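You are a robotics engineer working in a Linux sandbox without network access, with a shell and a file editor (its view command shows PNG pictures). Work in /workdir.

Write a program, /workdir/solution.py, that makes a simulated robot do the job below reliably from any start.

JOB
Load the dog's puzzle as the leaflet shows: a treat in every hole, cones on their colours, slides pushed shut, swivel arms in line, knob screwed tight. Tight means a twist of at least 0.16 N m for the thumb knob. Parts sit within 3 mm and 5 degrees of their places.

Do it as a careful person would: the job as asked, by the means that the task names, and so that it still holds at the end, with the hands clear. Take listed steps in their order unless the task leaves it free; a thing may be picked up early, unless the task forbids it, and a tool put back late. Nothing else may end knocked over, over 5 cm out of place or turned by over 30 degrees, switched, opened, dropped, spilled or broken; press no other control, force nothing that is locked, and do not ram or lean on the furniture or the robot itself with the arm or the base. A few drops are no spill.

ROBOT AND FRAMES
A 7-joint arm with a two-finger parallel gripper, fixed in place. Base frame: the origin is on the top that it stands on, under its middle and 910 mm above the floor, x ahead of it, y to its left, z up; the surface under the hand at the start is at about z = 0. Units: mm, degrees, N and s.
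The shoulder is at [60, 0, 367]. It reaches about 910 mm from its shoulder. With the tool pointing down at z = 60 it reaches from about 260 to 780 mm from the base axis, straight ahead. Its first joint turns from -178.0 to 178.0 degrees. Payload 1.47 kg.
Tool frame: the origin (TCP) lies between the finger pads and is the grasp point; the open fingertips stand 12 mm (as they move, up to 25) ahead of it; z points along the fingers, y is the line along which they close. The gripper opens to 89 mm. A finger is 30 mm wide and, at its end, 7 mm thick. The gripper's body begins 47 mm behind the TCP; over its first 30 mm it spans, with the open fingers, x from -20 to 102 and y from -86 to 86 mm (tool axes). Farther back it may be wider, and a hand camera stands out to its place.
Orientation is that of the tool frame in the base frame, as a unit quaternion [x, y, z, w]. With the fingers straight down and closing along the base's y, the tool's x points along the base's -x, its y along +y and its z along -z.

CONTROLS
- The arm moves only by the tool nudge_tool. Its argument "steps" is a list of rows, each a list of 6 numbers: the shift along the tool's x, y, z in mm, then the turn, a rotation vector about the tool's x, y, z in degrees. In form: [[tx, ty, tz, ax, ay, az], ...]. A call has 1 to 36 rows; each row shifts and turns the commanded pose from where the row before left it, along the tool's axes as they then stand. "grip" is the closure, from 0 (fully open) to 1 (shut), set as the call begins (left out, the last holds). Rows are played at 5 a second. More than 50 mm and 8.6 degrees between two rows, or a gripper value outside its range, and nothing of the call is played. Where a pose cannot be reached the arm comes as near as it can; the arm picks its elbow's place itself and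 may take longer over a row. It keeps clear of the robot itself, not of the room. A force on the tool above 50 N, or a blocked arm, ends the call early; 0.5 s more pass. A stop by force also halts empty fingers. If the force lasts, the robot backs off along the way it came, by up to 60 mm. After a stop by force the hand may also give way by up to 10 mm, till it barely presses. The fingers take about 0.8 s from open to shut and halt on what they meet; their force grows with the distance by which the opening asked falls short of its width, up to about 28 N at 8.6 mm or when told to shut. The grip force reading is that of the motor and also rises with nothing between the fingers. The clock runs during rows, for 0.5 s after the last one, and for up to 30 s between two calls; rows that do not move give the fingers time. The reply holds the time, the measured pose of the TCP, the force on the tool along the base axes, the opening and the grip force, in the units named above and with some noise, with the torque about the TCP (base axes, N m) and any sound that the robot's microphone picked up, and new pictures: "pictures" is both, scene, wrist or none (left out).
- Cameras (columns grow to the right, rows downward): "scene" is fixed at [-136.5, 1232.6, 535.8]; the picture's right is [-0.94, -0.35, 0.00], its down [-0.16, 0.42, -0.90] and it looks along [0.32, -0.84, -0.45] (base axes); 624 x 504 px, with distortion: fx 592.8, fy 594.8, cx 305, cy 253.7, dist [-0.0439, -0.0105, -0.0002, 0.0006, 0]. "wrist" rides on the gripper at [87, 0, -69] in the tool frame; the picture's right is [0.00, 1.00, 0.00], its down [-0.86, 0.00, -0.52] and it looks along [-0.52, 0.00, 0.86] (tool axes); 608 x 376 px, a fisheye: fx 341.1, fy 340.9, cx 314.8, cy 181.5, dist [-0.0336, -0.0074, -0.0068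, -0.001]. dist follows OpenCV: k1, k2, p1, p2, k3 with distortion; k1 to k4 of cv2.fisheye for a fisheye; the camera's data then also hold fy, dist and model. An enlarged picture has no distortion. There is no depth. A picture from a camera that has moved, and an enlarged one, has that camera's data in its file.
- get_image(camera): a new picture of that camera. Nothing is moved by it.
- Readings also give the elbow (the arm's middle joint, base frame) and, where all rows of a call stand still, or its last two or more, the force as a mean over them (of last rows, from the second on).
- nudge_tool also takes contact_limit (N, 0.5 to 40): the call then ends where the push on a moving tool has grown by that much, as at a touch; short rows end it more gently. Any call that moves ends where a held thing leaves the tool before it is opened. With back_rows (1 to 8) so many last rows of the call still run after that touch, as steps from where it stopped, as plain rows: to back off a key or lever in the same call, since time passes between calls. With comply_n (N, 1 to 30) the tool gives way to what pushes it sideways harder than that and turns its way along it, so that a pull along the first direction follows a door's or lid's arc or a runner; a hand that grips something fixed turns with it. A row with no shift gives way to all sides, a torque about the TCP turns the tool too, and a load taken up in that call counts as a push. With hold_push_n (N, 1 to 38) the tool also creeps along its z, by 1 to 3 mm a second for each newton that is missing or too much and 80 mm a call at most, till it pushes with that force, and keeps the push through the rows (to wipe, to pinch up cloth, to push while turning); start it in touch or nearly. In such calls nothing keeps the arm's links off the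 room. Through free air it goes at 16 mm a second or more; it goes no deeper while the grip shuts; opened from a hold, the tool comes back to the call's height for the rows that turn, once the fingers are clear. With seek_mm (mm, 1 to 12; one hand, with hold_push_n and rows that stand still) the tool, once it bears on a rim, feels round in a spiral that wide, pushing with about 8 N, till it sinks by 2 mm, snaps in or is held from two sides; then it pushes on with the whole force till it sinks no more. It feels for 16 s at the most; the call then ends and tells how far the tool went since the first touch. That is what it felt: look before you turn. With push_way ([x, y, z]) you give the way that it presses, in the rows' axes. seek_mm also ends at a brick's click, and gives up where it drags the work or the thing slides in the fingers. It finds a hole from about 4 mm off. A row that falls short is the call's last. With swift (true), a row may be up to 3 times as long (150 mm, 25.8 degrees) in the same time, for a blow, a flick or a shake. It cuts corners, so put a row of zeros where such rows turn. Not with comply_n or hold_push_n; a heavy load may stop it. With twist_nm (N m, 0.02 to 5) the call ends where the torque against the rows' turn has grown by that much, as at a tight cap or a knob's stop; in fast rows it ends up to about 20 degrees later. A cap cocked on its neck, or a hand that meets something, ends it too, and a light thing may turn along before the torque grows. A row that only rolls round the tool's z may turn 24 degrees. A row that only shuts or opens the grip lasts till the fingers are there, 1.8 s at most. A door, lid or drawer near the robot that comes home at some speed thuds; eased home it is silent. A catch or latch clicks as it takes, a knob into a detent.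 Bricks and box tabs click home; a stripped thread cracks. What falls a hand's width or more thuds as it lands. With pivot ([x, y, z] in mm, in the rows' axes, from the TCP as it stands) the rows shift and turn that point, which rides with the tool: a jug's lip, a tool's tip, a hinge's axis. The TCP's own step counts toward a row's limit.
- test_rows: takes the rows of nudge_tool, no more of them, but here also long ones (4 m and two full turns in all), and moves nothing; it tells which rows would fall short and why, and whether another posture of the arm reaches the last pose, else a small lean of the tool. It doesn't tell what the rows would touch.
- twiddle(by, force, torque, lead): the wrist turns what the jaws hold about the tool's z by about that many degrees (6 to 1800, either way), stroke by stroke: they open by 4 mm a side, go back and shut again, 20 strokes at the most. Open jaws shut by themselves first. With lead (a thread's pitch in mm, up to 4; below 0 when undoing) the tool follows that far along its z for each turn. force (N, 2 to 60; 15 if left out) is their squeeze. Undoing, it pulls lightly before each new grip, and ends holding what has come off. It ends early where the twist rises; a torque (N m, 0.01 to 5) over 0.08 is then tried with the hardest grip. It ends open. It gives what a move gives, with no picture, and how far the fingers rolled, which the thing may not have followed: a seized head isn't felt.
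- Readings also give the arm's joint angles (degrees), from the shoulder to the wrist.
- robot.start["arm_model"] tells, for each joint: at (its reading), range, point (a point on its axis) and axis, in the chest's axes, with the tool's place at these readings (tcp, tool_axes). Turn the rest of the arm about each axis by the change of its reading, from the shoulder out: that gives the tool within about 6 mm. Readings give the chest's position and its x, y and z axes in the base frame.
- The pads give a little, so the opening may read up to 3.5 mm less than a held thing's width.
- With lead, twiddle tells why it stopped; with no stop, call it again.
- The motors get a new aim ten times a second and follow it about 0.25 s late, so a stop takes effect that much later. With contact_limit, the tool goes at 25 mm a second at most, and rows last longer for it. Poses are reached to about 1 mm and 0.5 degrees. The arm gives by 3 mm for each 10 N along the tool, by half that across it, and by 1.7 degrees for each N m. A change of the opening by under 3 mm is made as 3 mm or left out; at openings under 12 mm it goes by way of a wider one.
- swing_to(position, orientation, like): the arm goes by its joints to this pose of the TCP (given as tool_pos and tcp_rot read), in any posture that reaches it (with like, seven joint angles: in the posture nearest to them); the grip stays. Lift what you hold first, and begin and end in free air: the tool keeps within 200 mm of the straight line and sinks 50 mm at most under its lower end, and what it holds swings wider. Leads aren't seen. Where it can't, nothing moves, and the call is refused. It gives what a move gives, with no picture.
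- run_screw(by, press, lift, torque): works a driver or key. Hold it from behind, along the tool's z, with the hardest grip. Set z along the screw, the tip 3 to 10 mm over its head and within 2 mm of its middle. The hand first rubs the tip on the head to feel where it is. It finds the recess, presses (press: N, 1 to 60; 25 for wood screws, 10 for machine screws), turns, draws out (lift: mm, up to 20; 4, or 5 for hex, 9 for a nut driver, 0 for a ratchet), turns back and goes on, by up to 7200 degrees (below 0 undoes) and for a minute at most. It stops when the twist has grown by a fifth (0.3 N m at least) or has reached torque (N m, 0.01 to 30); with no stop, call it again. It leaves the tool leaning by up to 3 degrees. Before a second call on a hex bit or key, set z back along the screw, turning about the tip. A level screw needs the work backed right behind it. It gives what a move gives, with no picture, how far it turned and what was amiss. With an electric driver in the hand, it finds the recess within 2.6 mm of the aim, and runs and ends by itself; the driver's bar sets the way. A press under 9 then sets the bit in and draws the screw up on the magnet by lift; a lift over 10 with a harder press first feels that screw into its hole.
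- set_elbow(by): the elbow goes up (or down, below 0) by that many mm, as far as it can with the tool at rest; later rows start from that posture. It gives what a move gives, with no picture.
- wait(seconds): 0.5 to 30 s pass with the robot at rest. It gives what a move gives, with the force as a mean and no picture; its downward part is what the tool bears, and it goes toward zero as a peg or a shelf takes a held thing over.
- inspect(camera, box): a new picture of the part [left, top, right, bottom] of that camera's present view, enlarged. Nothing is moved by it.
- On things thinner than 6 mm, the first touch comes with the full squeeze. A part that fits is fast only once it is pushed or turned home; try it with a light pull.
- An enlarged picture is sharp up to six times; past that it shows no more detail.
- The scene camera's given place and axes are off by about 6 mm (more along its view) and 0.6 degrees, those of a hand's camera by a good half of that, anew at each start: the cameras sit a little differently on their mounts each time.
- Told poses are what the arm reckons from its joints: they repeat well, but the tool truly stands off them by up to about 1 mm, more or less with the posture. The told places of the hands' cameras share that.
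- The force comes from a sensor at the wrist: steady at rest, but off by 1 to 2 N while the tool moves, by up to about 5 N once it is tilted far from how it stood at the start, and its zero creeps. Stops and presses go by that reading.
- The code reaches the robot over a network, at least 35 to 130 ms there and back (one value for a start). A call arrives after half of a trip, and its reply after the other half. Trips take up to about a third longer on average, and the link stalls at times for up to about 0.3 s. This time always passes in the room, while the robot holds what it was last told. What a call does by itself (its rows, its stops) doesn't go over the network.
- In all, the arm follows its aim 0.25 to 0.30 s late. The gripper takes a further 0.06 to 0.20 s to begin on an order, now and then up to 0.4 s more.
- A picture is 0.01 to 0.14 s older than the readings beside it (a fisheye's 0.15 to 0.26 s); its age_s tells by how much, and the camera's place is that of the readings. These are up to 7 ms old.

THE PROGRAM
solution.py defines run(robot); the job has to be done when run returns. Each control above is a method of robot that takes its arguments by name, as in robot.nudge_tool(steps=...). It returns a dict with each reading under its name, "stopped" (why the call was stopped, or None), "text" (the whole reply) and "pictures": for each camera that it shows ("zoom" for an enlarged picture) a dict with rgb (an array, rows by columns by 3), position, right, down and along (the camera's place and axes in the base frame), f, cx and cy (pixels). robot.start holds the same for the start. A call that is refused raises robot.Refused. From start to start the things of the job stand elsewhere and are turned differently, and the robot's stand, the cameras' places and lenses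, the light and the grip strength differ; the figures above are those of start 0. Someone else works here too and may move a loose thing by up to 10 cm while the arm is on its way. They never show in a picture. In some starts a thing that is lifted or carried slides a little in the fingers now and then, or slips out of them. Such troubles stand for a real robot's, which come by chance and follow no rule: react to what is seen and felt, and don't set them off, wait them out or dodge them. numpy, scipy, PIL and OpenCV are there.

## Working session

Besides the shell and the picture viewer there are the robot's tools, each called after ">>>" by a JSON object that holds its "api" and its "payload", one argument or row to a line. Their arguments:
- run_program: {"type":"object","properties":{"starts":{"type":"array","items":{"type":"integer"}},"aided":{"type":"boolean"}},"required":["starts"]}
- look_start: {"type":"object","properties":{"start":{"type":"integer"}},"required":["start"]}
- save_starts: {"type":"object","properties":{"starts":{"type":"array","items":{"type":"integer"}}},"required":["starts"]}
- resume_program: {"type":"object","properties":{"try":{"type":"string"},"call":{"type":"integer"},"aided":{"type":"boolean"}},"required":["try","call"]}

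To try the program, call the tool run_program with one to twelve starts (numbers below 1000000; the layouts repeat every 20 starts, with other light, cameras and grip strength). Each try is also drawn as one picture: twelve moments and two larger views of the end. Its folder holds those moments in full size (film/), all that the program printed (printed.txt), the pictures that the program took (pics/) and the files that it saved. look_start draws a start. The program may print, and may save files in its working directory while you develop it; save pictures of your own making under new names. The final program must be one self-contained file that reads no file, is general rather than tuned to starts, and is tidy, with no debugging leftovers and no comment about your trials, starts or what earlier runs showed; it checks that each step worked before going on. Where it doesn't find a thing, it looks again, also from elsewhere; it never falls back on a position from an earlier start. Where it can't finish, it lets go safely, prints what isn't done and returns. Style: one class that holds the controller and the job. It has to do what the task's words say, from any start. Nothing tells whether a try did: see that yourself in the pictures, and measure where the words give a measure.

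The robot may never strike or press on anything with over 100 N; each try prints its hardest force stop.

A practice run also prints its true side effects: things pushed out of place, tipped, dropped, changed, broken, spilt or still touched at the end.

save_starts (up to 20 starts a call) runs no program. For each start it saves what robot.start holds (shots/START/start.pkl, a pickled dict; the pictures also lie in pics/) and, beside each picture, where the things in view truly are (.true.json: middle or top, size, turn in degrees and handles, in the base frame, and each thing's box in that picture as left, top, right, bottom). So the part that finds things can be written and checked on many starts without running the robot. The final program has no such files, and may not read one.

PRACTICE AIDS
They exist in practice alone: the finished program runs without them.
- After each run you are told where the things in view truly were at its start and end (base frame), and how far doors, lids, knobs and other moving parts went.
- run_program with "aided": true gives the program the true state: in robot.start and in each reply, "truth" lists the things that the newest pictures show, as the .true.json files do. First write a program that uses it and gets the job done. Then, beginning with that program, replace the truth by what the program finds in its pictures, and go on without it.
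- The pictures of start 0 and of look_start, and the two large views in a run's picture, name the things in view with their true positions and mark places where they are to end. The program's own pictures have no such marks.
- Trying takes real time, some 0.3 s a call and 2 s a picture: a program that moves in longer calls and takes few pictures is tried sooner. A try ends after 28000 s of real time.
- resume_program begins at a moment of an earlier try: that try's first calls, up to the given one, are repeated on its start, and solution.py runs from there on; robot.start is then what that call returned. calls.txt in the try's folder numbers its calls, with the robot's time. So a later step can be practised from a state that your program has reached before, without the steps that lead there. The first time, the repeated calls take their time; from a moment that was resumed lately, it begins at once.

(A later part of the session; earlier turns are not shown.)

```bash
cd /workdir && sed -n 1,420p solution.py
```

```text
"""Loads the dog's puzzle as its leaflet shows, guided by the wrist camera.

The robot surveys the counter, calibrates its camera on the puzzle's base and then
fetches part after part: it measures the part, plans a grasp that suits both the
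pick and the seat, measures the part again in the fingers, seats it by touch and
looks whether it sits. Lengths are in mm, angles in degrees, poses are 4x4 matrices.
"""
from contextlib import suppress
from itertools import islice, product
from types import SimpleNamespace as Record

import cv2
import numpy as np
from scipy import ndimage
from scipy.spatial.transform import Rotation

X, Y, Z = np.eye(3)
COMPASS = np.array([(np.cos(angle), np.sin(angle), 0) for angle in np.radians(range(0, 360, 15))])


def shift(x=0.0, y=0.0, z=0.0):
    """Translations; the arguments broadcast."""
    offset = np.stack(np.broadcast_arrays(x, y, z), -1)
    pose = np.zeros(offset.shape[:-1] + (4, 4)) + np.eye(4)
    pose[..., :3, 3] = offset
    return pose


def turn(axis, angle):
    """Rotations about a unit axis through the origin; the angle broadcasts."""
    cross = np.zeros((4, 4))
    cross[:3, :3] = np.cross(np.eye(3), axis)
    angle = np.radians(angle)[..., None, None]
    return np.eye(4) + np.sin(angle) * cross + (1 - np.cos(angle)) * (cross @ cross)


def step(vector):
    """The pose for a shift and a rotation vector, six numbers."""
    pose = shift(*vector[:3])
    pose[:3, :3] = Rotation.from_rotvec(vector[3:], degrees=True).as_matrix()
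    return pose


def gap(start, end):
    """Shift and rotation vector from one pose to another, along the base axes."""
    spin = Rotation.from_matrix(end[..., :3, :3] @ start[..., :3, :3].swapaxes(-1, -2))
    return np.concatenate([end[..., :3, 3] - start[..., :3, 3], spin.as_rotvec(degrees=True)], -1)


def moved(pose, vector):
    """The pose after a shift and a turn about its own origin, along the base axes."""
    return shift(*pose[:3, 3]) @ step(vector) @ shift(*-pose[:3, 3]) @ pose


def between(start, end, length, angle):
    """The poses on the straight way to an end pose, at most that length and angle apart."""
    way = gap(start, end)
    count = int(max(norm(way[:3]) / length, norm(way[3:]) / angle)) + 1
    return np.array([moved(start, way * index / count) for index in range(1, count + 1)])


def carry(pose, points):
    return points @ pose[..., :3, :3].swapaxes(-1, -2) + pose[..., None, :3, 3]


def norm(vectors):
    return np.linalg.norm(vectors, axis=-1)


def unit(vectors):
    return vectors / (norm(vectors)[..., None] + 1e-12)


def tilt(pose):
    """The angle between a pose's z axis and the vertical."""
    return np.degrees(np.arccos(np.clip(pose[..., 2, 2], -1, 1)))


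def heading(vector):
    return np.degrees(np.arctan2(vector[..., 1], vector[..., 0]))


def dotted(starts, ends, left, right, sharp):
    """Points along edges, as rows: place, direction, both faces' normals, length, sharpness."""
    lengths = norm(ends - starts)
    counts = np.ceil(lengths / 4).astype(int)
    edge = np.repeat(np.arange(len(counts)), counts)
    along = np.concatenate([(np.arange(n) + 0.5) / n for n in counts])[:, None]
    run = (ends - starts)[edge]
    return np.c_[starts[edge] + along * run, unit(run), left[edge], right[edge],
                 lengths[edge] / counts[edge], sharp[edge]]


def solid(profile, core=(0, 0), at=(0, 0), sides=32):
    """A convex body: a profile of (radius, height) swept round a rectangle of half sizes core."""
    radius, height = np.array(profile, float).T
    angle = (np.arange(sides) + 0.5) * 2 * np.pi / sides
    spoke = np.c_[np.cos(angle), np.sin(angle)]
    plan = at + np.sign(spoke) * core + radius[:, None, None] * spoke
    rings = np.dstack([plan, np.repeat(height[:, None], sides, 1)])
    out, up = np.r_[0, np.diff(height), 0][:, None], np.r_[-1, -np.diff(radius), 1][:, None]
    facing = angle + np.pi / sides
    faces = unit(np.dstack([out * np.cos(facing), out * np.sin(facing), up + 0 * facing]))
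    starts = np.r_[rings, rings[:-1]].reshape(-1, 3)
    ends = np.r_[np.roll(rings, -1, 1), rings[1:]].reshape(-1, 3)
    left = np.r_[faces[:-1], np.roll(faces[1:-1], 1, 1)].reshape(-1, 3)
    right = np.r_[faces[1:], faces[1:-1]].reshape(-1, 3)
    normals = np.unique(faces.reshape(-1, 3).round(9), axis=0)
    corners = rings.reshape(-1, 3)
    return Record(corners=corners, normals=normals, offsets=(corners @ normals.T).max(0),
                  edges=dotted(starts, ends, left, right, (left * right).sum(1) < 0.75))


def block(x0, x1, y0, y1, z0, z1):
    return solid([(0, z0), (0, z1)], (abs(x1 - x0) / 2, abs(y1 - y0) / 2),
                 ((x0 + x1) / 2, (y0 + y1) / 2), 4)


def mark(x, y, z, facing=1):
    """The edge points of a line through some points of a level face: a rim or a painted line."""
    points = np.stack(np.broadcast_arrays(x, y, z), -1)
    normals = np.tile(facing * Z, (len(points) - 1, 1))
    return dotted(points[:-1], points[1:], normals, normals, np.ones(len(normals)))


def circle(radius, x, y, z, facing=1):
    angle = np.linspace(0, 2 * np.pi, 33)
    return mark(x + radius * np.cos(angle), y + radius * np.sin(angle), z, facing)


def shape(solids, marks=(), seen_from=-1, **traits):
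    """A thing made of convex bodies; its edges below the height seen_from are not used."""
    corners = np.vstack([body.corners for body in solids])
    edges = np.vstack([body.edges for body in solids] + list(marks))
    return Record(solids=solids, corners=corners, middle=(corners.min(0) + corners.max(0)) / 2,
                  edges=edges[edges[:, 2] > seen_from], **traits)


def part_model(solids, marks=(), round=True, squeeze=8, spins=(0,), aside=(0, 2.5, 5, 8, 11),
               span=0, lowest=-99, rests=(0,), rights=0, count=1, **traits):
    """A part, standing on z = 0, and how it may be held.

    width: between the pads, of which they are asked for squeeze less; side, span: the heights and
    the half length where they can bear; spins: their directions; aside: how far they may be off its
    axis; lowest: the height that they must stay above; rests: the tilts in which it may be found;
    rights: the tilt from which it falls back on its foot; count: how many there are.
    """
    return shape(solids, marks, round=round, squeeze=squeeze, spins=spins, span=span, lowest=lowest,
                 aside=np.unique(np.r_[aside, np.negative(aside)]), rests=rests, rights=rights,
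                 count=count, **traits)


def leant(model, lean):
    """The pose in which a part leans on the plane z = 0 with its middle over the origin."""
    pose = turn(Y, lean) @ shift(*-model.middle)
    return shift(z=-carry(pose, model.corners)[:, 2].min()) @ pose


def dented(model, way):
    """A soft part's model after the fingers have pressed it a little narrower one way."""
    edges = model.edges.copy()
    edges[:, :3] -= 0.08 * np.outer(edges[:, :3] @ way, way)
    return Record(solids=model.solids, edges=edges)


def seat_for(kind, name, pose, rim, entries=None, fall=0):
    """A part's place: rim is the top of what it has to pass, fall how far it may be let fall.

    The entries are poses in which it is set down, to be pushed or screwed home from there.
    """
    entries = pose[None] if entries is None else entries
    return Record(kind=kind, name=name, pose=pose, rim=rim, entries=entries, fall=fall)


# The puzzle, in the frame of its base: x along the long side, y away from the channel.
DECK, CHANNEL_Y, CHANNEL_FLOOR, POST_Y, POST_TOP = 34.0, -66.0, 26.0, 40.0, 104.2
RINGS = {'blue': (110, 5), 'green': (110, 70), 'yellow': (-110, 70), 'red': (-110, 5)}
SLAB = solid([(8.2, 0), (8.2, DECK)], (141.8, 96.8))
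BASE = shape(
    [SLAB, solid([(4, DECK), (4, POST_TOP - 1), (3, POST_TOP)], at=(0, POST_Y), sides=16)]
    + [block(45.3 * i, 111.9 * i, CHANNEL_Y + 18.15 * j, CHANNEL_Y + 31.9 * j, DECK, DECK + 3.3)
       for i in (-1, 1) for j in (-1, 1)],
    [circle(radius, *place, DECK) for colour, place in RINGS.items()
     for radius in (21.7 if colour == 'yellow' else 22.75, 28.4)]
    + [mark((-42, 42), CHANNEL_Y + side, DECK) for side in (-23.5, 23.6)],
    seen_from=DECK - 0.1, round=False)
CHANNEL = block(-105, 105, CHANNEL_Y - 23, CHANNEL_Y + 23, 0, CHANNEL_FLOOR)
RECESSES = [solid([(21.7, 0), (21.7, 24)], at=place) for place in RINGS.values()]
JOINT = solid([(9.5, 56), (9.5, 58)], (51.8, 14.8), (0, POST_Y))    # of the arms, white on white
KNOB_TWIST, KNOB_LEAD = 0.25, 1.25      # N m, with a margin over the 0.16 asked for; mm a turn
BASE_TINT = np.array([1.42, 1.0, 0.42])  # of its wood, in linear light

PARTS = {
    'arm': part_model(
        [solid([(8.2, 0), (8.2, 23)], (51.8, 14.8))],
        [circle(4.5, 0, 0, 23), circle(14.9, -36, 0, 23), circle(14.9, 36, 0, 23)],
        colour='white', round=False, width=46, side=(0, 23), span=48, aside=(0, 15, 30),
        rests=(0, 22), count=2),
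    'lid': part_model(
        [solid([(8.2, 0), (8.2, 11.8)], (51.7, 14.8))], [circle(4.5, 0, 0, 11.8)],
        colour='brown', round=False, width=46, side=(0, 12), span=48, aside=(0, 15, 30),
        rests=(0, 22)),
    'slide': part_model(
        [solid([(4, 0), (4, 6.8)], (21, 19)), solid([(8, 6.8), (8, 26), (6, 28)])],
        colour='brown', round=False, width=16, squeeze=3.7, side=(7, 26), spins=range(0, 180, 30),
        aside=(0, 4, 8), lowest=9, rests=(0, 25, 50, 80, 125), rights=30, count=2),
    'treat': part_model(
        [solid([(9, 0), (11, 2), (11, 14), (9, 16)], sides=24)], [circle(5.15, 0, 0, 16)],
        colour='brown', width=22, squeeze=2.5, side=(2, 14), rests=(0, 38, 90), rights=28,
        count=10),
    'knob': part_model(
        [solid([(8.7, 0), (8.7, 5)]), solid([(8.7, 5), (14.7, 7), (14.7, 20), (11.75, 23)])],
        [circle(4.1, 0, 0, 0, -1)],
        colour='black', width=29.5, side=(7, 20), rests=(0, 60, 90, 180), rights=8),
    **{colour: part_model(
        [solid([(19.6, 0), (21, 1.6), (21, 30), (11, 46), (6, 50)])], [circle(16.4, 0, 0, 0, -1)],
        colour=colour, width=42, squeeze=4, side=(2, 30), aside=(0, 4, 8, 12),
        rests=(0, 18, 90, 122), rights=15) for colour in RINGS},
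}
DENTED_TREATS = [dented(PARTS['treat'], way) for way in COMPASS[0:12:3]]

# Weights of red, green and blue whose sum is positive on a part, but not on its empty seat.
TINTS = {'treat': (1, -2.15, 0), 'slide': (1, -1.65, 0), 'lid': (1, -1.55, 0), 'arm': (0, -1, 2),
         'knob': (-1, 1.4, 0), 'blue': (0, -1.5, 1), 'green': (-2, 1, 0), 'yellow': (0, 1, -7),
         'red': (1, -3, 0)}


def leaflet():
    """The seats, in the order in which the leaflet fills them."""
    sides = (('left', -1), ('right', 1))
    for colour, (x, y) in RINGS.items():
        yield seat_for('treat', f'treat under the {colour} cone', shift(x, y, 18.3), DECK, fall=20)
    for side, sign in sides:
        yield seat_for('treat', f'treat under the {side} slide', shift(sign * 80, CHANNEL_Y, 8),
                       CHANNEL_FLOOR, fall=28)
    for side, sign in sides:
        yield seat_for('slide', f'{side} slide', shift(sign * 80.3, CHANNEL_Y, CHANNEL_FLOOR), DECK,
                       shift(sign * np.array([15, 0, -15]), CHANNEL_Y, CHANNEL_FLOOR))
    for colour, (x, y) in RINGS.items():
        yield seat_for(colour, f'{colour} cone', shift(x, y, 24), DECK)
    for tier, z in (('lower', DECK), ('upper', DECK + 23)):
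        yield seat_for('arm', f'{tier} swivel arm', shift(0, POST_Y, z), POST_TOP)
        for side, sign in sides:
            yield seat_for('treat', f'{side} treat in the {tier} arm',
                           shift(sign * 36, POST_Y, z + 4.7), z + 23, fall=22)
    yield seat_for('lid', 'lid', shift(0, POST_Y, DECK + 46), POST_TOP)
    yield seat_for('knob', 'knob', shift(0, POST_Y, DECK + 58), POST_TOP,
                   shift(0, POST_Y, POST_TOP - 2)[None])


# The robot's own stand and its hand behind the fingers (tool frame).
POLE, POLE_CLEARANCE, REACH = (-110, 170), 125, 910
PLATE = block(-138, 138, -130, 216, 68.5, 102)
PLATE_AND_BELOW = block(-138, 138, -130, 216, -50, 102)
STAND = [solid([(107, 0), (107, 20)]), solid([(65, 100), (65, 430)], at=(60, 0)),
         solid([(45, 100), (45, 900)], at=POLE)]
PALM = [block(-20, 20, -52, 52, -77, -47), block(-37, 37, -50, 50, -150, -77),
        block(74, 110, -14, 14, -98, -62), block(37, 74, -6, 6, -135, -85),
        block(-62, -37, -16, 16, -135, -95), block(-40, 40, -56, 56, -190, -150)]
FULL_OPENING, PLAY = 88.7, 8.0      # PLAY: how much wider than a part the fingers open
RUN_UP = 55.0                       # how far the hand comes in along its fingers under the plate
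BLOCKED = 1e4                       # the cost of what can't be done
GOOD_FIT, FAIR_FIT = 0.8, 0.6       # shares of a model's edges found in the pictures
LEAST_OUTLINE = 50.0                # the length of edges that a picture must show for a full score
GRAZING = 0.2                       # the sine of the angle under which a face counts as edge-on
ATTEMPTS = 11                       # at filling one seat
CREDIBLE = 1.35                     # the merit from which a sighting is taken for a real part
MAT_HEIGHT, PARTS_HEIGHT, CLUTTER_HEIGHT = 10.0, 70.0, 340.0
FLIP = np.diag([1.0, -1.0, -1.0, 1.0])
MAP_CORNER, MAP_SIZE = np.array([-450.0, -900.0]), np.array([1380, 1800])


class PuzzleLoader:
    """The controller and the job."""

    def __init__(self, robot):
        self.robot, self.state, self.at_rest = robot, robot.start, None
        self.aim = self.tool()              # the pose last commanded
        self.hand_eye = np.eye(4)           # correction of the camera's mount, in the tool frame
        self.balance = np.ones(3, np.float32)
        self.counter_warmth = 0.03
        self.base = self.held = None
        self.loose, self.seated = [], []
        self.strays = set()                 # the kinds of which a part has gone astray
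        self.tight = False                  # whether the knob has taken its twist
        self.leeway = 38.0                  # how far the base may yet be shifted
        self.balked = []                    # tool poses that proved to be out of reach
        self.ground = np.zeros(MAP_SIZE, np.uint8)
        self.elbow_room = np.full(MAP_SIZE // 2, 500, np.float32)   # distance to bulky things
        self.tabletop = self.in_view = self.in_the_open = self.support = self.heights = None
        self.lens = self.record(robot.start['pictures']['wrist'])
        model, chest = robot.start['arm_model'], shift(*robot.start['chest position'])
        chest[:3, :3] = np.transpose(robot.start['chest axes'])
        tcp = shift(*model['tcp'])
        tcp[:3, :3] = Rotation.from_matrix(np.transpose(model['tool_axes'])).as_matrix()
        self.arm = Record(at=np.array(model['at']), limits=np.transpose(model['range']),
                          points=carry(chest, np.array(model['point'])), tool=chest @ tcp,
                          axes=unit(np.array(model['axis']) @ chest[:3, :3].T))
        self.shoulder = self.arm.points[0]
        self.redraw()

    # ---------------------------------------------------------------- the arm and the hand

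    def tool(self):
        pose = shift(*self.state['tool_pos'])
        pose[:3, :3] = Rotation.from_quat(self.state['tcp_rot']).as_matrix()
        return pose

    @staticmethod
    def fingertip(opening):
        """How far the fingertips stand ahead of the TCP; they swing on links."""
        return np.sqrt(57.4 ** 2 - (opening - 17) ** 2 / 4) - 32.2

    def fingers(self, opening):
        tip, half = self.fingertip(opening), opening / 2
        return [body for side in (-1, 1) for body in (
            block(-15, 15, side * half, side * (half + 7), tip - 39, tip),
            block(-9, 9, side * (half + 7), side * (half + 14), tip - 39, tip - 11),
            block(-15, 15, side * (half + 1), side * (half + 18), tip - 52, tip - 39),
            block(-15, 15, side * (half - 8), side * (half + 42), tip - 100, tip - 52))]

    def forward(self, joints):
        """Tool poses, and the joints' places and axes, for rows of joint angles."""
        frames, places, axes = np.eye(4) + np.zeros((len(joints), 1, 1)), [], []
        for point, axis, angle in zip(self.arm.points, self.arm.axes, (joints - self.arm.at).T):
            places.append(frames[:, :3, :3] @ point + frames[:, :3, 3])
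            axes.append(frames[:, :3, :3] @ axis)
            frames = frames @ (shift(*point) @ turn(axis, angle) @ shift(*-point))
        return frames @ self.arm.tool, np.stack(places, 1), np.stack(axes, 1)

    def inverse(self, poses, seed=None):
        """Elbow-up joint angles for rows of tool poses, and whether they reach them."""
        if seed is None:
            joints = np.tile([0.0, 10, 0, 120, 0, 50, 0], (len(poses), 1))
            joints[:, 0] = heading(poses[:, :3, 3] - 200 * poses[:, :3, 2] - self.shoulder)
            rest = self.forward(joints)[0][:, :3, :3].swapaxes(1, 2) @ poses[:, :3, :3]
            joints[:, 6] = np.degrees(np.arctan2(rest[:, 1, 0] - rest[:, 0, 1],
                                                 rest[:, 0, 0] + rest[:, 1, 1]))
        else:
            joints = seed + np.zeros((len(poses), 7))
        freedom = np.array([1, 1, 0.15, 1, 1, 1, 1])
        low, high = self.arm.limits + np.array([[2], [-2]])
        low[3] = 33                         # short of the stretched elbow
        for _ in range(30):
            now, places, axes = self.forward(joints)
            error = gap(now, poses) * [1, 1, 1, 3.5, 3.5, 3.5]
            levers = np.radians(np.cross(axes, now[:, None, :3, 3] - places))
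            slope = np.dstack([levers, 3.5 * axes]) * freedom[:, None]
            damped = slope.swapaxes(1, 2) @ slope + 0.02 * np.eye(6)
            pull = np.linalg.solve(damped, error[..., None])
            change = freedom * (slope @ pull)[..., 0]
            change /= np.maximum(1, abs(change).max(1, keepdims=True) / 20)
            joints = np.clip(joints + change, low, high)
            if abs(change).max() < 0.02:
                break
        return joints, norm(error) < 1

    def line(self, goals, pace=40.0, **options):
        """Moves the tool straight to a pose or through several, pace mm a row; False if stopped."""
        poses = [self.aim]
        for goal in np.reshape(goals, (-1, 4, 4)):
            poses += list(between(poses[-1], goal, pace, 6))
        while len(poses) > 1:
            rows = [gap(np.eye(4), np.linalg.inv(before) @ after).tolist()
                    for before, after in zip(poses, poses[1:37])]
            self.state = self.robot.nudge_tool(steps=rows, **options)
            poses = poses[len(rows):]
            self.aim = poses[0]
            if self.state['stopped'] or norm(gap(self.tool(), self.aim)) > 12:
                self.aim = self.tool()
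                return False
        return True

    def feel(self, goal, pace=5.0, force=4.0):
        """A slow straight move that ends at the first touch; False if it did touch."""
        return self.line(goal, pace, contact_limit=force)

    def rise(self, height):
        return self.line(shift(z=height) @ self.aim, 15)

    def trim(self, goal):
        """Works off the arm's own positioning error."""
        for _ in range(3):
            error = gap(self.tool(), goal)
            if norm(error[:2]) < 0.25 and abs(error[2]) < 0.5 and norm(error[3:]) < 0.35:
                return
            self.feel(moved(self.aim, 0.8 * error))

    def open_to(self, opening):
        grip = float(np.clip(1 - opening / FULL_OPENING, 0, 1))
        self.state = self.robot.nudge_tool(steps=[[0.0] * 6], grip=grip)
        self.settle()

    def legs(self, start, end):
        """The way between two (pose, posture) stops: straight if the hand hardly turns, or else
        by the joints. Each leg is either open or tight, and short enough to stay near the line."""
        (first, one), (last, other) = start, end
        straight = norm(gap(first, last)[3:]) < 15 and (abs(other - one)[[0, 2]] < (12, 30)).all()
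        if straight:
            poses = between(first, last, 30, 4)
            joints = np.linspace(one, other, len(poses) + 1)[1:]
        else:
            joints = np.linspace(one, other, int(abs(other - one).max() / 5) + 5)[1:]
            poses = np.r_[self.forward(joints[:-1])[0], last[None]]
        rising = straight and unit((last - first)[:3, 3])[2] > 0.95
        hazard, tight = self.hazard(np.r_[first[None], poses], np.r_[one[None], joints], rising)
        tight = tight[1:] | tight[:-1]
        runs = np.split(np.arange(len(poses)), np.flatnonzero(np.diff(tight)) + 1)
        return [Record(poses=poses[part], posture=joints[part[-1]], straight=straight,
                       tight=tight[part[0]], cost=(hazard[1:] + 1.5 * tight)[part].sum())
                for run in runs for part in np.array_split(run, np.ptp(joints[run, 0]) // 62 + 1)]

    def follow(self, leg):
        """Moves along a leg: briskly in the open, by touch where there is little room."""
        joints = np.linspace(self.state['joint angles'], leg.posture, 14)[1:-1]
        if not (leg.straight or leg.tight or self.hazard(self.forward(joints)[0], joints)[1].any()):
            goal = leg.poses[-1]
            with suppress(self.robot.Refused):
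                self.state = self.robot.swing_to(
                    position=goal[:3, 3].tolist(), like=leg.posture.tolist(),
```

>>> {"api": "run_program", "payload": {
  "starts": [200,201,202,203,204,205,206,207,208,209]
}}

```text
start 200: the program ran to its end; ended at 1551 s after 949 calls; force stops 0; side effects: none; picture: runs/061_start200/film.png
truly, at the start (base frame, mm): dog puzzle base middle [270.0, 185.0, 52.0], turned -90.0 degrees; dog treat middle [25.0, 266.0, 8.0], turned -26.0 degrees; dog treat middle [231.0, 643.0, 18.0], turned 162.0 degrees; dog treat middle [92.0, 607.0, 8.0], turned -56.0 degrees; dog treat middle [109.0, 662.0, 8.0], turned -176.0 degrees; dog treat middle [277.0, 397.0, 8.0], turned 164.0 degrees; dog treat middle [409.0, 329.0, 8.0], turned -109.0 degrees; dog treat middle [153.0, 694.0, 12.0], turned -79.0 degrees; dog treat middle [485.0, 536.0, 8.0], turned 9.0 degrees; dog treat middle [369.0, 602.0, 18.0], turned -19.0 degrees; dog treat middle [348.0, 410.0, 8.0], turned -136.0 degrees; red cone middle [234.0, 799.0, 25.0], turned -126.0 degrees; yellow cone middle [433.0, 404.0, 25.0], turned 125.0 degrees; green cone middle [96.0, 532.0, 25.0], turned -102.0 degrees; blue cone middle [417.0, 534.0, 35.0], turned -99.0 degrees; slide cover middle [280.0, -84.0, 24.0], turned -82.0 degrees
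truly, at the end (base frame, mm): dog puzzle base middle [270.0, 185.0, 52.0], turned -90.0 degrees; red cone middle [275.0, 295.0, 49.0], turned 146.0 degrees; yellow cone middle [340.0, 294.0, 49.0], turned 126.0 degrees; green cone middle [341.0, 75.0, 49.0], turned -156.0 degrees; blue cone middle [275.0, 75.0, 49.0], turned -113.0 degrees; slide cover middle [203.0, 266.0, 40.0], turned -90.0 degrees; slide cover middle [205.0, 104.0, 40.0], turned -90.0 degrees; swivel arm middle [310.0, 185.0, 46.0], turned -90.0 degrees; swivel arm middle [310.0, 186.0, 69.0], turned 90.0 degrees; swivel cover middle [309.0, 185.0, 86.0], turned -90.0 degrees; thumb knob middle [310.0, 185.0, 104.0], turned -9.0 degrees; dog puzzle leaflet middle [593.0, 282.0, 133.0], turned -95.0 degrees
The puzzle is loaded.

start 201: the program ran to its end; ended at 1946 s after 1117 calls; force stops 0; side effects: none; picture: runs/061_start201/film.png
truly, at the start (base frame, mm): dog puzzle base middle [284.0, 131.0, 52.0], turned -86.0 degrees; dog treat middle [542.0, 559.0, 8.0], turned 39.0 degrees; dog treat middle [158.0, 391.0, 8.0], turned 133.0 degrees; dog treat middle [413.0, 320.0, 8.0], turned 165.0 degrees; dog treat middle [323.0, 368.0, 8.0], turned 121.0 degrees; dog treat middle [239.0, 640.0, 18.0], turned -111.0 degrees; dog treat middle [315.0, 543.0, 18.0], turned 89.0 degrees; dog treat middle [459.0, 157.0, 8.0], turned -71.0 degrees; dog treat middle [134.0, 313.0, 8.0], turned 60.0 degrees; dog treat middle [506.0, 624.0, 8.0], turned 37.0 degrees; dog treat middle [-13.0, 329.0, 8.0], turned 165.0 degrees; red cone middle [35.0, 402.0, 25.0], turned 50.0 degrees; yellow cone middle [365.0, 613.0, 35.0], turned 25.0 degrees; green cone middle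 [224.0, 344.0, 25.0], turned -6.0 degrees; blue cone middle [78.0, 596.0, 25.0], turned -31.0 degrees; slide cover middle [546.0, 24.0, 14.0], turned -9.0 degrees
truly, at the end (base frame, mm): dog puzzle base middle [283.0, 131.0, 52.0], turned -86.0 degrees; red cone middle [282.0, 242.0, 49.0], turned -10.0 degrees; yellow cone middle [347.0, 245.0, 49.0], turned 33.0 degrees; green cone middle [359.0, 25.0, 49.0], turned -8.0 degrees; blue cone middle [295.0, 22.0, 49.0], turned -34.0 degrees; slide cover middle [222.0, 46.0, 40.0], turned -86.0 degrees; slide cover middle [212.0, 208.0, 40.0], turned 94.0 degrees; swivel arm middle [323.0, 134.0, 46.0], turned -86.0 degrees; swivel arm middle [323.0, 134.0, 69.0], turned -87.0 degrees; swivel cover middle [324.0, 134.0, 86.0], turned -86.0 degrees; thumb knob middle [323.0, 134.0, 104.0], turned -170.0 degrees; dog puzzle leaflet middle [615.0, 302.0, 133.0], turned -96.0 degrees
A part has slipped from the fingers (treat).
The puzzle is loaded.

start 202: the program ran to its end; ended at 1629 s after 972 calls; force stops 0; side effects: none; picture: runs/061_start202/film.png
truly, at the start (base frame, mm): dog puzzle base middle [246.0, 91.0, 52.0], turned -94.0 degrees; dog treat middle [454.0, 262.0, 8.0], turned 23.0 degrees; dog treat middle [493.0, 519.0, 8.0], turned 90.0 degrees; dog treat middle [171.0, 501.0, 18.0], turned 83.0 degrees; dog treat middle [8.0, 362.0, 8.0], turned -39.0 degrees; dog treat middle [335.0, 548.0, 18.0], turned 3.0 degrees; dog treat middle [432.0, 313.0, 8.0], turned 100.0 degrees; dog treat middle [175.0, 598.0, 18.0], turned 71.0 degrees; dog treat middle [231.0, 659.0, 8.0], turned -21.0 degrees; dog treat middle [74.0, 266.0, 8.0], turned -12.0 degrees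; dog treat middle [113.0, 394.0, 8.0], turned -133.0 degrees; red cone middle [393.0, 418.0, 35.0], turned 38.0 degrees; yellow cone middle [126.0, 305.0, 25.0], turned 88.0 degrees; green cone middle [311.0, 433.0, 35.0], turned 33.0 degrees; blue cone middle [459.0, 168.0, 25.0], turned 162.0 degrees; slide cover middle [466.0, -364.0, 14.0], turned 59.0 degrees
truly, at the end (base frame, mm): dog puzzle base middle [246.0, 91.0, 52.0], turned -94.0 degrees; red cone middle [259.0, 200.0, 49.0], turned 35.0 degrees; yellow cone middle [324.0, 195.0, 49.0], turned 81.0 degrees; green cone middle [308.0, -24.0, 49.0], turned 28.0 degrees; blue cone middle [243.0, -19.0, 49.0], turned 67.0 degrees; slide cover middle [185.0, 176.0, 40.0], turned 86.0 degrees; slide cover middle [174.0, 15.0, 40.0], turned 86.0 degrees; swivel arm middle [285.0, 88.0, 46.0], turned -94.0 degrees; swivel arm middle [286.0, 88.0, 69.0], turned 86.0 degrees; swivel cover middle [286.0, 88.0, 86.0], turned 86.0 degrees; thumb knob middle [286.0, 88.0, 104.0], turned -4.0 degrees; dog puzzle leaflet middle [631.0, 230.0, 133.0], turned -99.0 degrees
A part has slipped from the fingers (treat).
The puzzle is loaded.

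start 203: the program ran to its end; ended at 1728 s after 1057 calls; force stops 0; side effects: none; picture: runs/061_start203/film.png
truly, at the start (base frame, mm): dog puzzle base middle [220.0, 235.0, 52.0], turned -90.0 degrees; dog treat middle [124.0, 651.0, 18.0], turned 93.0 degrees; dog treat middle [33.0, 531.0, 8.0], turned -110.0 degrees; dog treat middle [228.0, 448.0, 8.0], turned -18.0 degrees; dog treat middle [134.0, 596.0, 18.0], turned 1.0 degrees; dog treat middle [338.0, 517.0, 8.0], turned -22.0 degrees; dog treat middle [427.0, 645.0, 8.0], turned 28.0 degrees; dog treat middle [365.0, 699.0, 18.0], turned 136.0 degrees; dog treat middle [-14.0, 647.0, 8.0], turned -115.0 degrees; dog treat middle [132.0, 723.0, 18.0], turned 87.0 degrees; dog treat middle [398.0, 357.0, 8.0], turned -80.0 degrees; red cone middle [116.0, 451.0, 25.0], turned -95.0 degrees; yellow cone middle [330.0, 449.0, 25.0], turned 27.0 degrees; green cone middle [13.0, 398.0, 25.0], turned 115.0 degrees; blue cone middle [282.0, 672.0, 35.0], turned 111.0 degrees; slide cover middle [407.0, 25.0, 14.0], turned 79.0 degrees
truly, at the end (base frame, mm): dog puzzle base middle [232.0, 233.0, 52.0], turned -90.0 degrees; red cone middle [238.0, 343.0, 49.0], turned -147.0 degrees; yellow cone middle [303.0, 343.0, 49.0], turned 31.0 degrees; green cone middle [302.0, 123.0, 49.0], turned 39.0 degrees; blue cone middle [236.0, 124.0, 49.0], turned 171.0 degrees; slide cover middle [167.0, 315.0, 40.0], turned 90.0 degrees; slide cover middle [166.0, 153.0, 40.0], turned 90.0 degrees; swivel arm middle [272.0, 233.0, 69.0], turned -90.0 degrees; swivel arm middle [272.0, 233.0, 46.0], turned 90.0 degrees; swivel cover middle [272.0, 233.0, 86.0], turned -91.0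 degrees; thumb knob middle [272.0, 233.0, 104.0], turned 116.0 degrees; dog puzzle leaflet middle [593.0, 351.0, 133.0], turned -79.0 degrees
The puzzle is loaded.

start 204: the program ran to its end; ended at 1528 s after 962 calls; force stops 0; side effects: none; picture: runs/061_start204/film.png
truly, at the start (base frame, mm): dog puzzle base middle [261.0, -136.0, 52.0], turned -138.0 degrees; dog treat middle [557.0, 283.0, 18.0], turned 32.0 degrees; dog treat middle [500.0, 87.0, 18.0], turned -161.0 degrees; dog treat middle [421.0, 334.0, 8.0], turned 146.0 degrees; dog treat middle [582.0, 193.0, 18.0], turned -163.0 degrees; dog treat middle [385.0, 100.0, 8.0], turned -15.0 degrees; dog treat middle [451.0, 124.0, 18.0], turned -158.0 degrees; dog treat middle [751.0, 61.0, 8.0], turned -8.0 degrees; dog treat middle [393.0, 207.0, 8.0], turned -88.0 degrees; dog treat middle [715.0, 136.0, 18.0], turned 138.0 degrees; dog treat middle [594.0, -64.0, 8.0], turned 169.0 degrees; red cone middle [435.0, -226.0, 25.0], turned -151.0 degrees; yellow cone middle [624.0, 15.0, 35.0], turned -11.0 degrees; green cone middle [198.0, 124.0, 25.0], turned 116.0 degrees; blue cone middle [510.0, -95.0, 25.0], turned 74.0 degrees; slide cover middle [33.0, -300.0, 24.0], turned -163.0 degrees
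truly, at the end (base frame, mm): dog puzzle base middle [261.0, -136.0, 52.0], turned -138.0 degrees; red cone middle [346.0, -67.0, 49.0], turned -155.0 degrees; yellow cone middle [390.0, -114.0, 49.0], turned -13.0 degrees; green cone middle [226.0, -262.0, 49.0], turned 119.0 degrees; blue cone middle [183.0, -214.0, 49.0], turned 72.0 degrees; slide cover middle [276.0, -32.0, 40.0], turned -138.0 degrees; slide cover middle [157.0, -142.0, 40.0], turned 42.0 degrees; swivel arm middle [287.0, -166.0, 46.0], turned -138.0 degrees; swivel arm middle [288.0, -166.0, 69.0], turned -138.0 degrees; swivel cover middle [287.0, -166.0, 86.0], turned 42.0 degrees; thumb knob middle [288.0, -166.0, 104.0], turned 58.0 degrees; dog puzzle leaflet middle [592.0, -333.0, 133.0], turned -135.0 degrees; biscuit barrel lid middle [311.0, -594.0, 189.0], turned -165.0 degrees
The puzzle is loaded.

start 205: the program ran to its end; ended at 1607 s after 1022 calls; force stops 0; side effects: none; picture: runs/061_start205/film.png
truly, at the start (base frame, mm): dog puzzle base middle [270.0, 185.0, 52.0], turned -90.0 degrees; dog treat middle [93.0, 241.0, 8.0], turned -66.0 degrees; dog treat middle [262.0, 372.0, 8.0], turned 83.0 degrees; dog treat middle [94.0, 398.0, 8.0], turned -9.0 degrees; dog treat middle [514.0, 565.0, 8.0], turned 28.0 degrees; dog treat middle [49.0, 617.0, 8.0], turned -50.0 degrees; dog treat middle [541.0, 660.0, 8.0], turned -6.0 degrees; dog treat middle [445.0, 352.0, 8.0], turned 16.0 degrees; dog treat middle [307.0, 723.0, 11.0], turned -3.0 degrees; dog treat middle [349.0, 385.0, 8.0], turned -146.0 degrees; dog treat middle [199.0, 408.0, 8.0], turned -101.0 degrees; red cone middle [230.0, 636.0, 35.0], turned -74.0 degrees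; yellow cone middle [292.0, 546.0, 35.0], turned 87.0 degrees; green cone middle [21.0, 516.0, 25.0], turned 21.0 degrees; blue cone middle [352.0, 613.0, 35.0], turned 40.0 degrees; slide cover middle [272.0, -231.0, 24.0], turned -71.0 degrees
truly, at the end (base frame, mm): dog puzzle base middle [270.0, 186.0, 52.0], turned -90.0 degrees; red cone middle [275.0, 296.0, 49.0], turned -115.0 degrees; yellow cone middle [340.0, 296.0, 49.0], turned 92.0 degrees; green cone middle [340.0, 75.0, 49.0], turned 24.0 degrees; blue cone middle [274.0, 76.0, 49.0], turned 38.0 degrees; slide cover middle [203.0, 266.0, 40.0], turned 90.0 degrees; slide cover middle [204.0, 104.0, 40.0], turned 90.0 degrees; swivel arm middle [309.0, 185.0, 69.0], turned 90.0 degrees; swivel arm middle [310.0, 186.0, 46.0], turned -90.0 degrees; swivel cover middle [310.0, 186.0, 86.0], turned 90.0 degrees; thumb knob middle [310.0, 186.0, 104.0], turned -169.0 degrees; dog puzzle leaflet middle [616.0, 305.0, 133.0], turned -98.0 degrees
The puzzle is loaded.

start 206: the program ran to its end; ended at 1573 s after 940 calls; force stops 0; side effects: none; picture: runs/061_start206/film.png
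truly, at the start (base frame, mm): dog puzzle base middle [313.0, 128.0, 52.0], turned -89.0 degrees; dog treat middle [42.0, 601.0, 8.0], turned 11.0 degrees; dog treat middle [73.0, 369.0, 8.0], turned -9.0 degrees; dog treat middle [141.0, 741.0, 8.0], turned -29.0 degrees; dog treat middle [77.0, 303.0, 8.0], turned 55.0 degrees; dog treat middle [302.0, 344.0, 8.0], turned -51.0 degrees; dog treat middle [474.0, 354.0, 8.0], turned -142.0 degrees; dog treat middle [263.0, 657.0, 18.0], turned 117.0 degrees; dog treat middle [236.0, 369.0, 8.0], turned -75.0 degrees; dog treat middle [196.0, 580.0, 18.0], turned -132.0 degrees; dog treat middle [454.0, 292.0, 8.0], turned 68.0 degrees; red cone middle [-2.0, 444.0, 25.0], turned -136.0 degrees; yellow cone middle [288.0, 454.0, 35.0], turned -103.0 degrees; green cone middle [508.0, 594.0, 25.0], turned 113.0 degrees; blue cone middle [426.0, 638.0, 35.0], turned 8.0 degrees; slide cover middle [476.0, -272.0, 14.0], turned 148.0 degrees
truly, at the end (base frame, mm): dog puzzle base middle [313.0, 127.0, 52.0], turned -89.0 degrees; red cone middle [315.0, 238.0, 49.0], turned -137.0 degrees; yellow cone middle [381.0, 239.0, 49.0], turned -103.0 degrees; green cone middle [385.0, 19.0, 49.0], turned 113.0 degrees; blue cone middle [321.0, 18.0, 49.0], turned 12.0 degrees; slide cover middle [246.0, 207.0, 40.0], turned -89.0 degrees; slide cover middle [250.0, 45.0, 40.0], turned 91.0 degrees; swivel arm middle [353.0, 128.0, 46.0], turned -88.0 degrees; swivel arm middle [353.0, 128.0, 69.0], turned -89.0 degrees; swivel cover middle [352.0, 128.0, 86.0], turned -89.0 degrees; thumb knob middle [353.0, 128.0, 104.0], turned 89.0 degrees; dog puzzle leaflet middle [642.0, 234.0, 133.0], turned -86.0 degrees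; biscuit barrel lid middle [640.0, -150.0, 189.0], turned -120.0 degrees
The puzzle is loaded.

start 207: the program ran to its end; ended at 1816 s after 1037 calls; force stops 0; side effects: none; picture: runs/061_start207/film.png
truly, at the start (base frame, mm): dog puzzle base middle [278.0, 145.0, 52.0], turned -80.0 degrees; dog treat middle [566.0, 607.0, 8.0], turned 46.0 degrees; dog treat middle [461.0, 445.0, 8.0], turned 178.0 degrees; dog treat middle [195.0, 619.0, 18.0], turned -83.0 degrees; dog treat middle [44.0, 324.0, 8.0], turned -57.0 degrees; dog treat middle [225.0, 519.0, 18.0], turned -19.0 degrees; dog treat middle [510.0, 523.0, 8.0], turned -29.0 degrees; dog treat middle [209.0, 361.0, 8.0], turned -168.0 degrees; dog treat middle [172.0, 559.0, 18.0], turned 137.0 degrees; dog treat middle [241.0, 642.0, 18.0], turned 110.0 degrees; dog treat middle [8.0, 533.0, 8.0], turned -77.0 degrees; red cone middle [285.0, 360.0, 25.0], turned -153.0 degrees; yellow cone middle [133.0, 743.0, 25.0], turned 67.0 degrees; green cone middle [442.0, 385.0, 25.0], turned -39.0 degrees; blue cone middle [358.0, 405.0, 25.0], turned 148.0 degrees; slide cover middle [246.0, -228.0, 24.0], turned -91.0 degrees
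truly, at the end (base frame, mm): dog puzzle base middle [278.0, 145.0, 52.0], turned -80.0 degrees; red cone middle [263.0, 255.0, 49.0], turned -154.0 degrees; yellow cone middle [327.0, 266.0, 49.0], turned 64.0 degrees; green cone middle [367.0, 49.0, 49.0], turned -39.0 degrees; blue cone middle [303.0, 38.0, 49.0], turned 144.0 degrees; slide cover middle [199.0, 213.0, 40.0], turned 100.0 degrees; slide cover middle [228.0, 54.0, 40.0], turned -80.0 degrees; swivel arm middle [317.0, 152.0, 69.0], turned -80.0 degrees; swivel arm middle [318.0, 152.0, 46.0], turned 100.0 degrees; swivel cover middle [318.0, 152.0, 86.0], turned -80.0 degrees; thumb knob middle [317.0, 152.0, 104.0], turned 76.0 degrees; dog puzzle leaflet middle [616.0, 243.0, 133.0], turned -97.0 degrees
The puzzle is loaded.

start 208: the program ran to its end; ended at 1958 s after 1183 calls; force stops 0; side effects: none; picture: runs/061_start208/film.png
truly, at the start (base frame, mm): dog puzzle base middle [236.0, -116.0, 52.0], turned -136.0 degrees; dog treat middle [537.0, 405.0, 8.0], turned -24.0 degrees; dog treat middle [463.0, 287.0, 8.0], turned 164.0 degrees; dog treat middle [499.0, 223.0, 18.0], turned 161.0 degrees; dog treat middle [373.0, 46.0, 8.0], turned 149.0 degrees; dog treat middle [440.0, -27.0, 8.0], turned -122.0 degrees; dog treat middle [152.0, 97.0, 8.0], turned 22.0 degrees; dog treat middle [296.0, 120.0, 8.0], turned 102.0 degrees; dog treat middle [656.0, 107.0, 18.0], turned 90.0 degrees; dog treat middle [644.0, 265.0, 8.0], turned -97.0 degrees; dog treat middle [421.0, 74.0, 8.0], turned 99.0 degrees; red cone middle [730.0, 27.0, 25.0], turned 46.0 degrees; yellow cone middle [303.0, 231.0, 25.0], turned 55.0 degrees; green cone middle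 [500.0, -77.0, 25.0], turned 43.0 degrees; blue cone middle [694.0, 151.0, 35.0], turned -80.0 degrees; slide cover middle [-31.0, -410.0, 24.0], turned -175.0 degrees
truly, at the end (base frame, mm): dog puzzle base middle [266.0, -117.0, 52.0], turned -130.0 degrees; red cone middle [341.0, -35.0, 49.0], turned 22.0 degrees; yellow cone middle [390.0, -77.0, 49.0], turned 57.0 degrees; green cone middle [251.0, -247.0, 49.0], turned 142.0 degrees; blue cone middle [200.0, -206.0, 49.0], turned -110.0 degrees; slide cover middle [164.0, -138.0, 40.0], turned -130.0 degrees; slide cover middle [267.0, -12.0, 40.0], turned -130.0 degrees; swivel arm middle [298.0, -143.0, 46.0], turned 51.0 degrees; swivel arm middle [297.0, -142.0, 69.0], turned -130.0 degrees; swivel cover middle [298.0, -143.0, 86.0], turned 50.0 degrees; thumb knob middle [297.0, -143.0, 104.0], turned 84.0 degrees; dog puzzle leaflet middle [548.0, -290.0, 133.0], turned -145.0 degrees
A part has slipped from the fingers (blue).
A part has slipped from the fingers (treat).
The puzzle is loaded.

start 209: the program ran to its end; ended at 2176 s after 1278 calls; force stops 0; side effects: none; picture: runs/061_start209/film.png
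truly, at the start (base frame, mm): dog puzzle base middle [266.0, 98.0, 52.0], turned -87.0 degrees; dog treat middle [536.0, 486.0, 8.0], turned -3.0 degrees; dog treat middle [172.0, 465.0, 18.0], turned -87.0 degrees; dog treat middle [127.0, 705.0, 8.0], turned 47.0 degrees; dog treat middle [137.0, 304.0, 8.0], turned 130.0 degrees; dog treat middle [107.0, 355.0, 8.0], turned 8.0 degrees; dog treat middle [278.0, 293.0, 8.0], turned -139.0 degrees; dog treat middle [416.0, 88.0, 8.0], turned -76.0 degrees; dog treat middle [208.0, 578.0, 18.0], turned -117.0 degrees; dog treat middle [161.0, 534.0, 18.0], turned -166.0 degrees; dog treat middle [53.0, 648.0, 8.0], turned 28.0 degrees; red cone middle [16.0, 231.0, 25.0], turned -124.0 degrees; yellow cone middle [7.0, 456.0, 25.0], turned -162.0 degrees; green cone middle [38.0, 338.0, 25.0], turned -37.0 degrees; blue cone middle [448.0, 443.0, 21.0], turned 33.0 degrees; slide cover middle [206.0, -350.0, 14.0], turned -29.0 degrees
truly, at the end (base frame, mm): dog puzzle base middle [265.0, 98.0, 52.0], turned -87.0 degrees; red cone middle [265.0, 209.0, 49.0], turned -128.0 degrees; yellow cone middle [329.0, 211.0, 49.0], turned -161.0 degrees; green cone middle [342.0, -7.0, 49.0], turned -96.0 degrees; blue cone middle [276.0, -12.0, 49.0], turned -154.0 degrees; slide cover middle [195.0, 175.0, 40.0], turned 93.0 degrees; slide cover middle [205.0, 14.0, 40.0], turned -87.0 degrees; swivel arm middle [305.0, 100.0, 69.0], turned 93.0 degrees; swivel arm middle [305.0, 100.0, 46.0], turned -87.0 degrees; swivel cover middle [306.0, 100.0, 86.0], turned -87.0 degrees; thumb knob middle [305.0, 100.0, 104.0], turned -34.0 degrees; dog puzzle leaflet middle [579.0, 246.0, 133.0], turned -91.0 degrees
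A part has slipped from the fingers (lid).
The puzzle is loaded.
```

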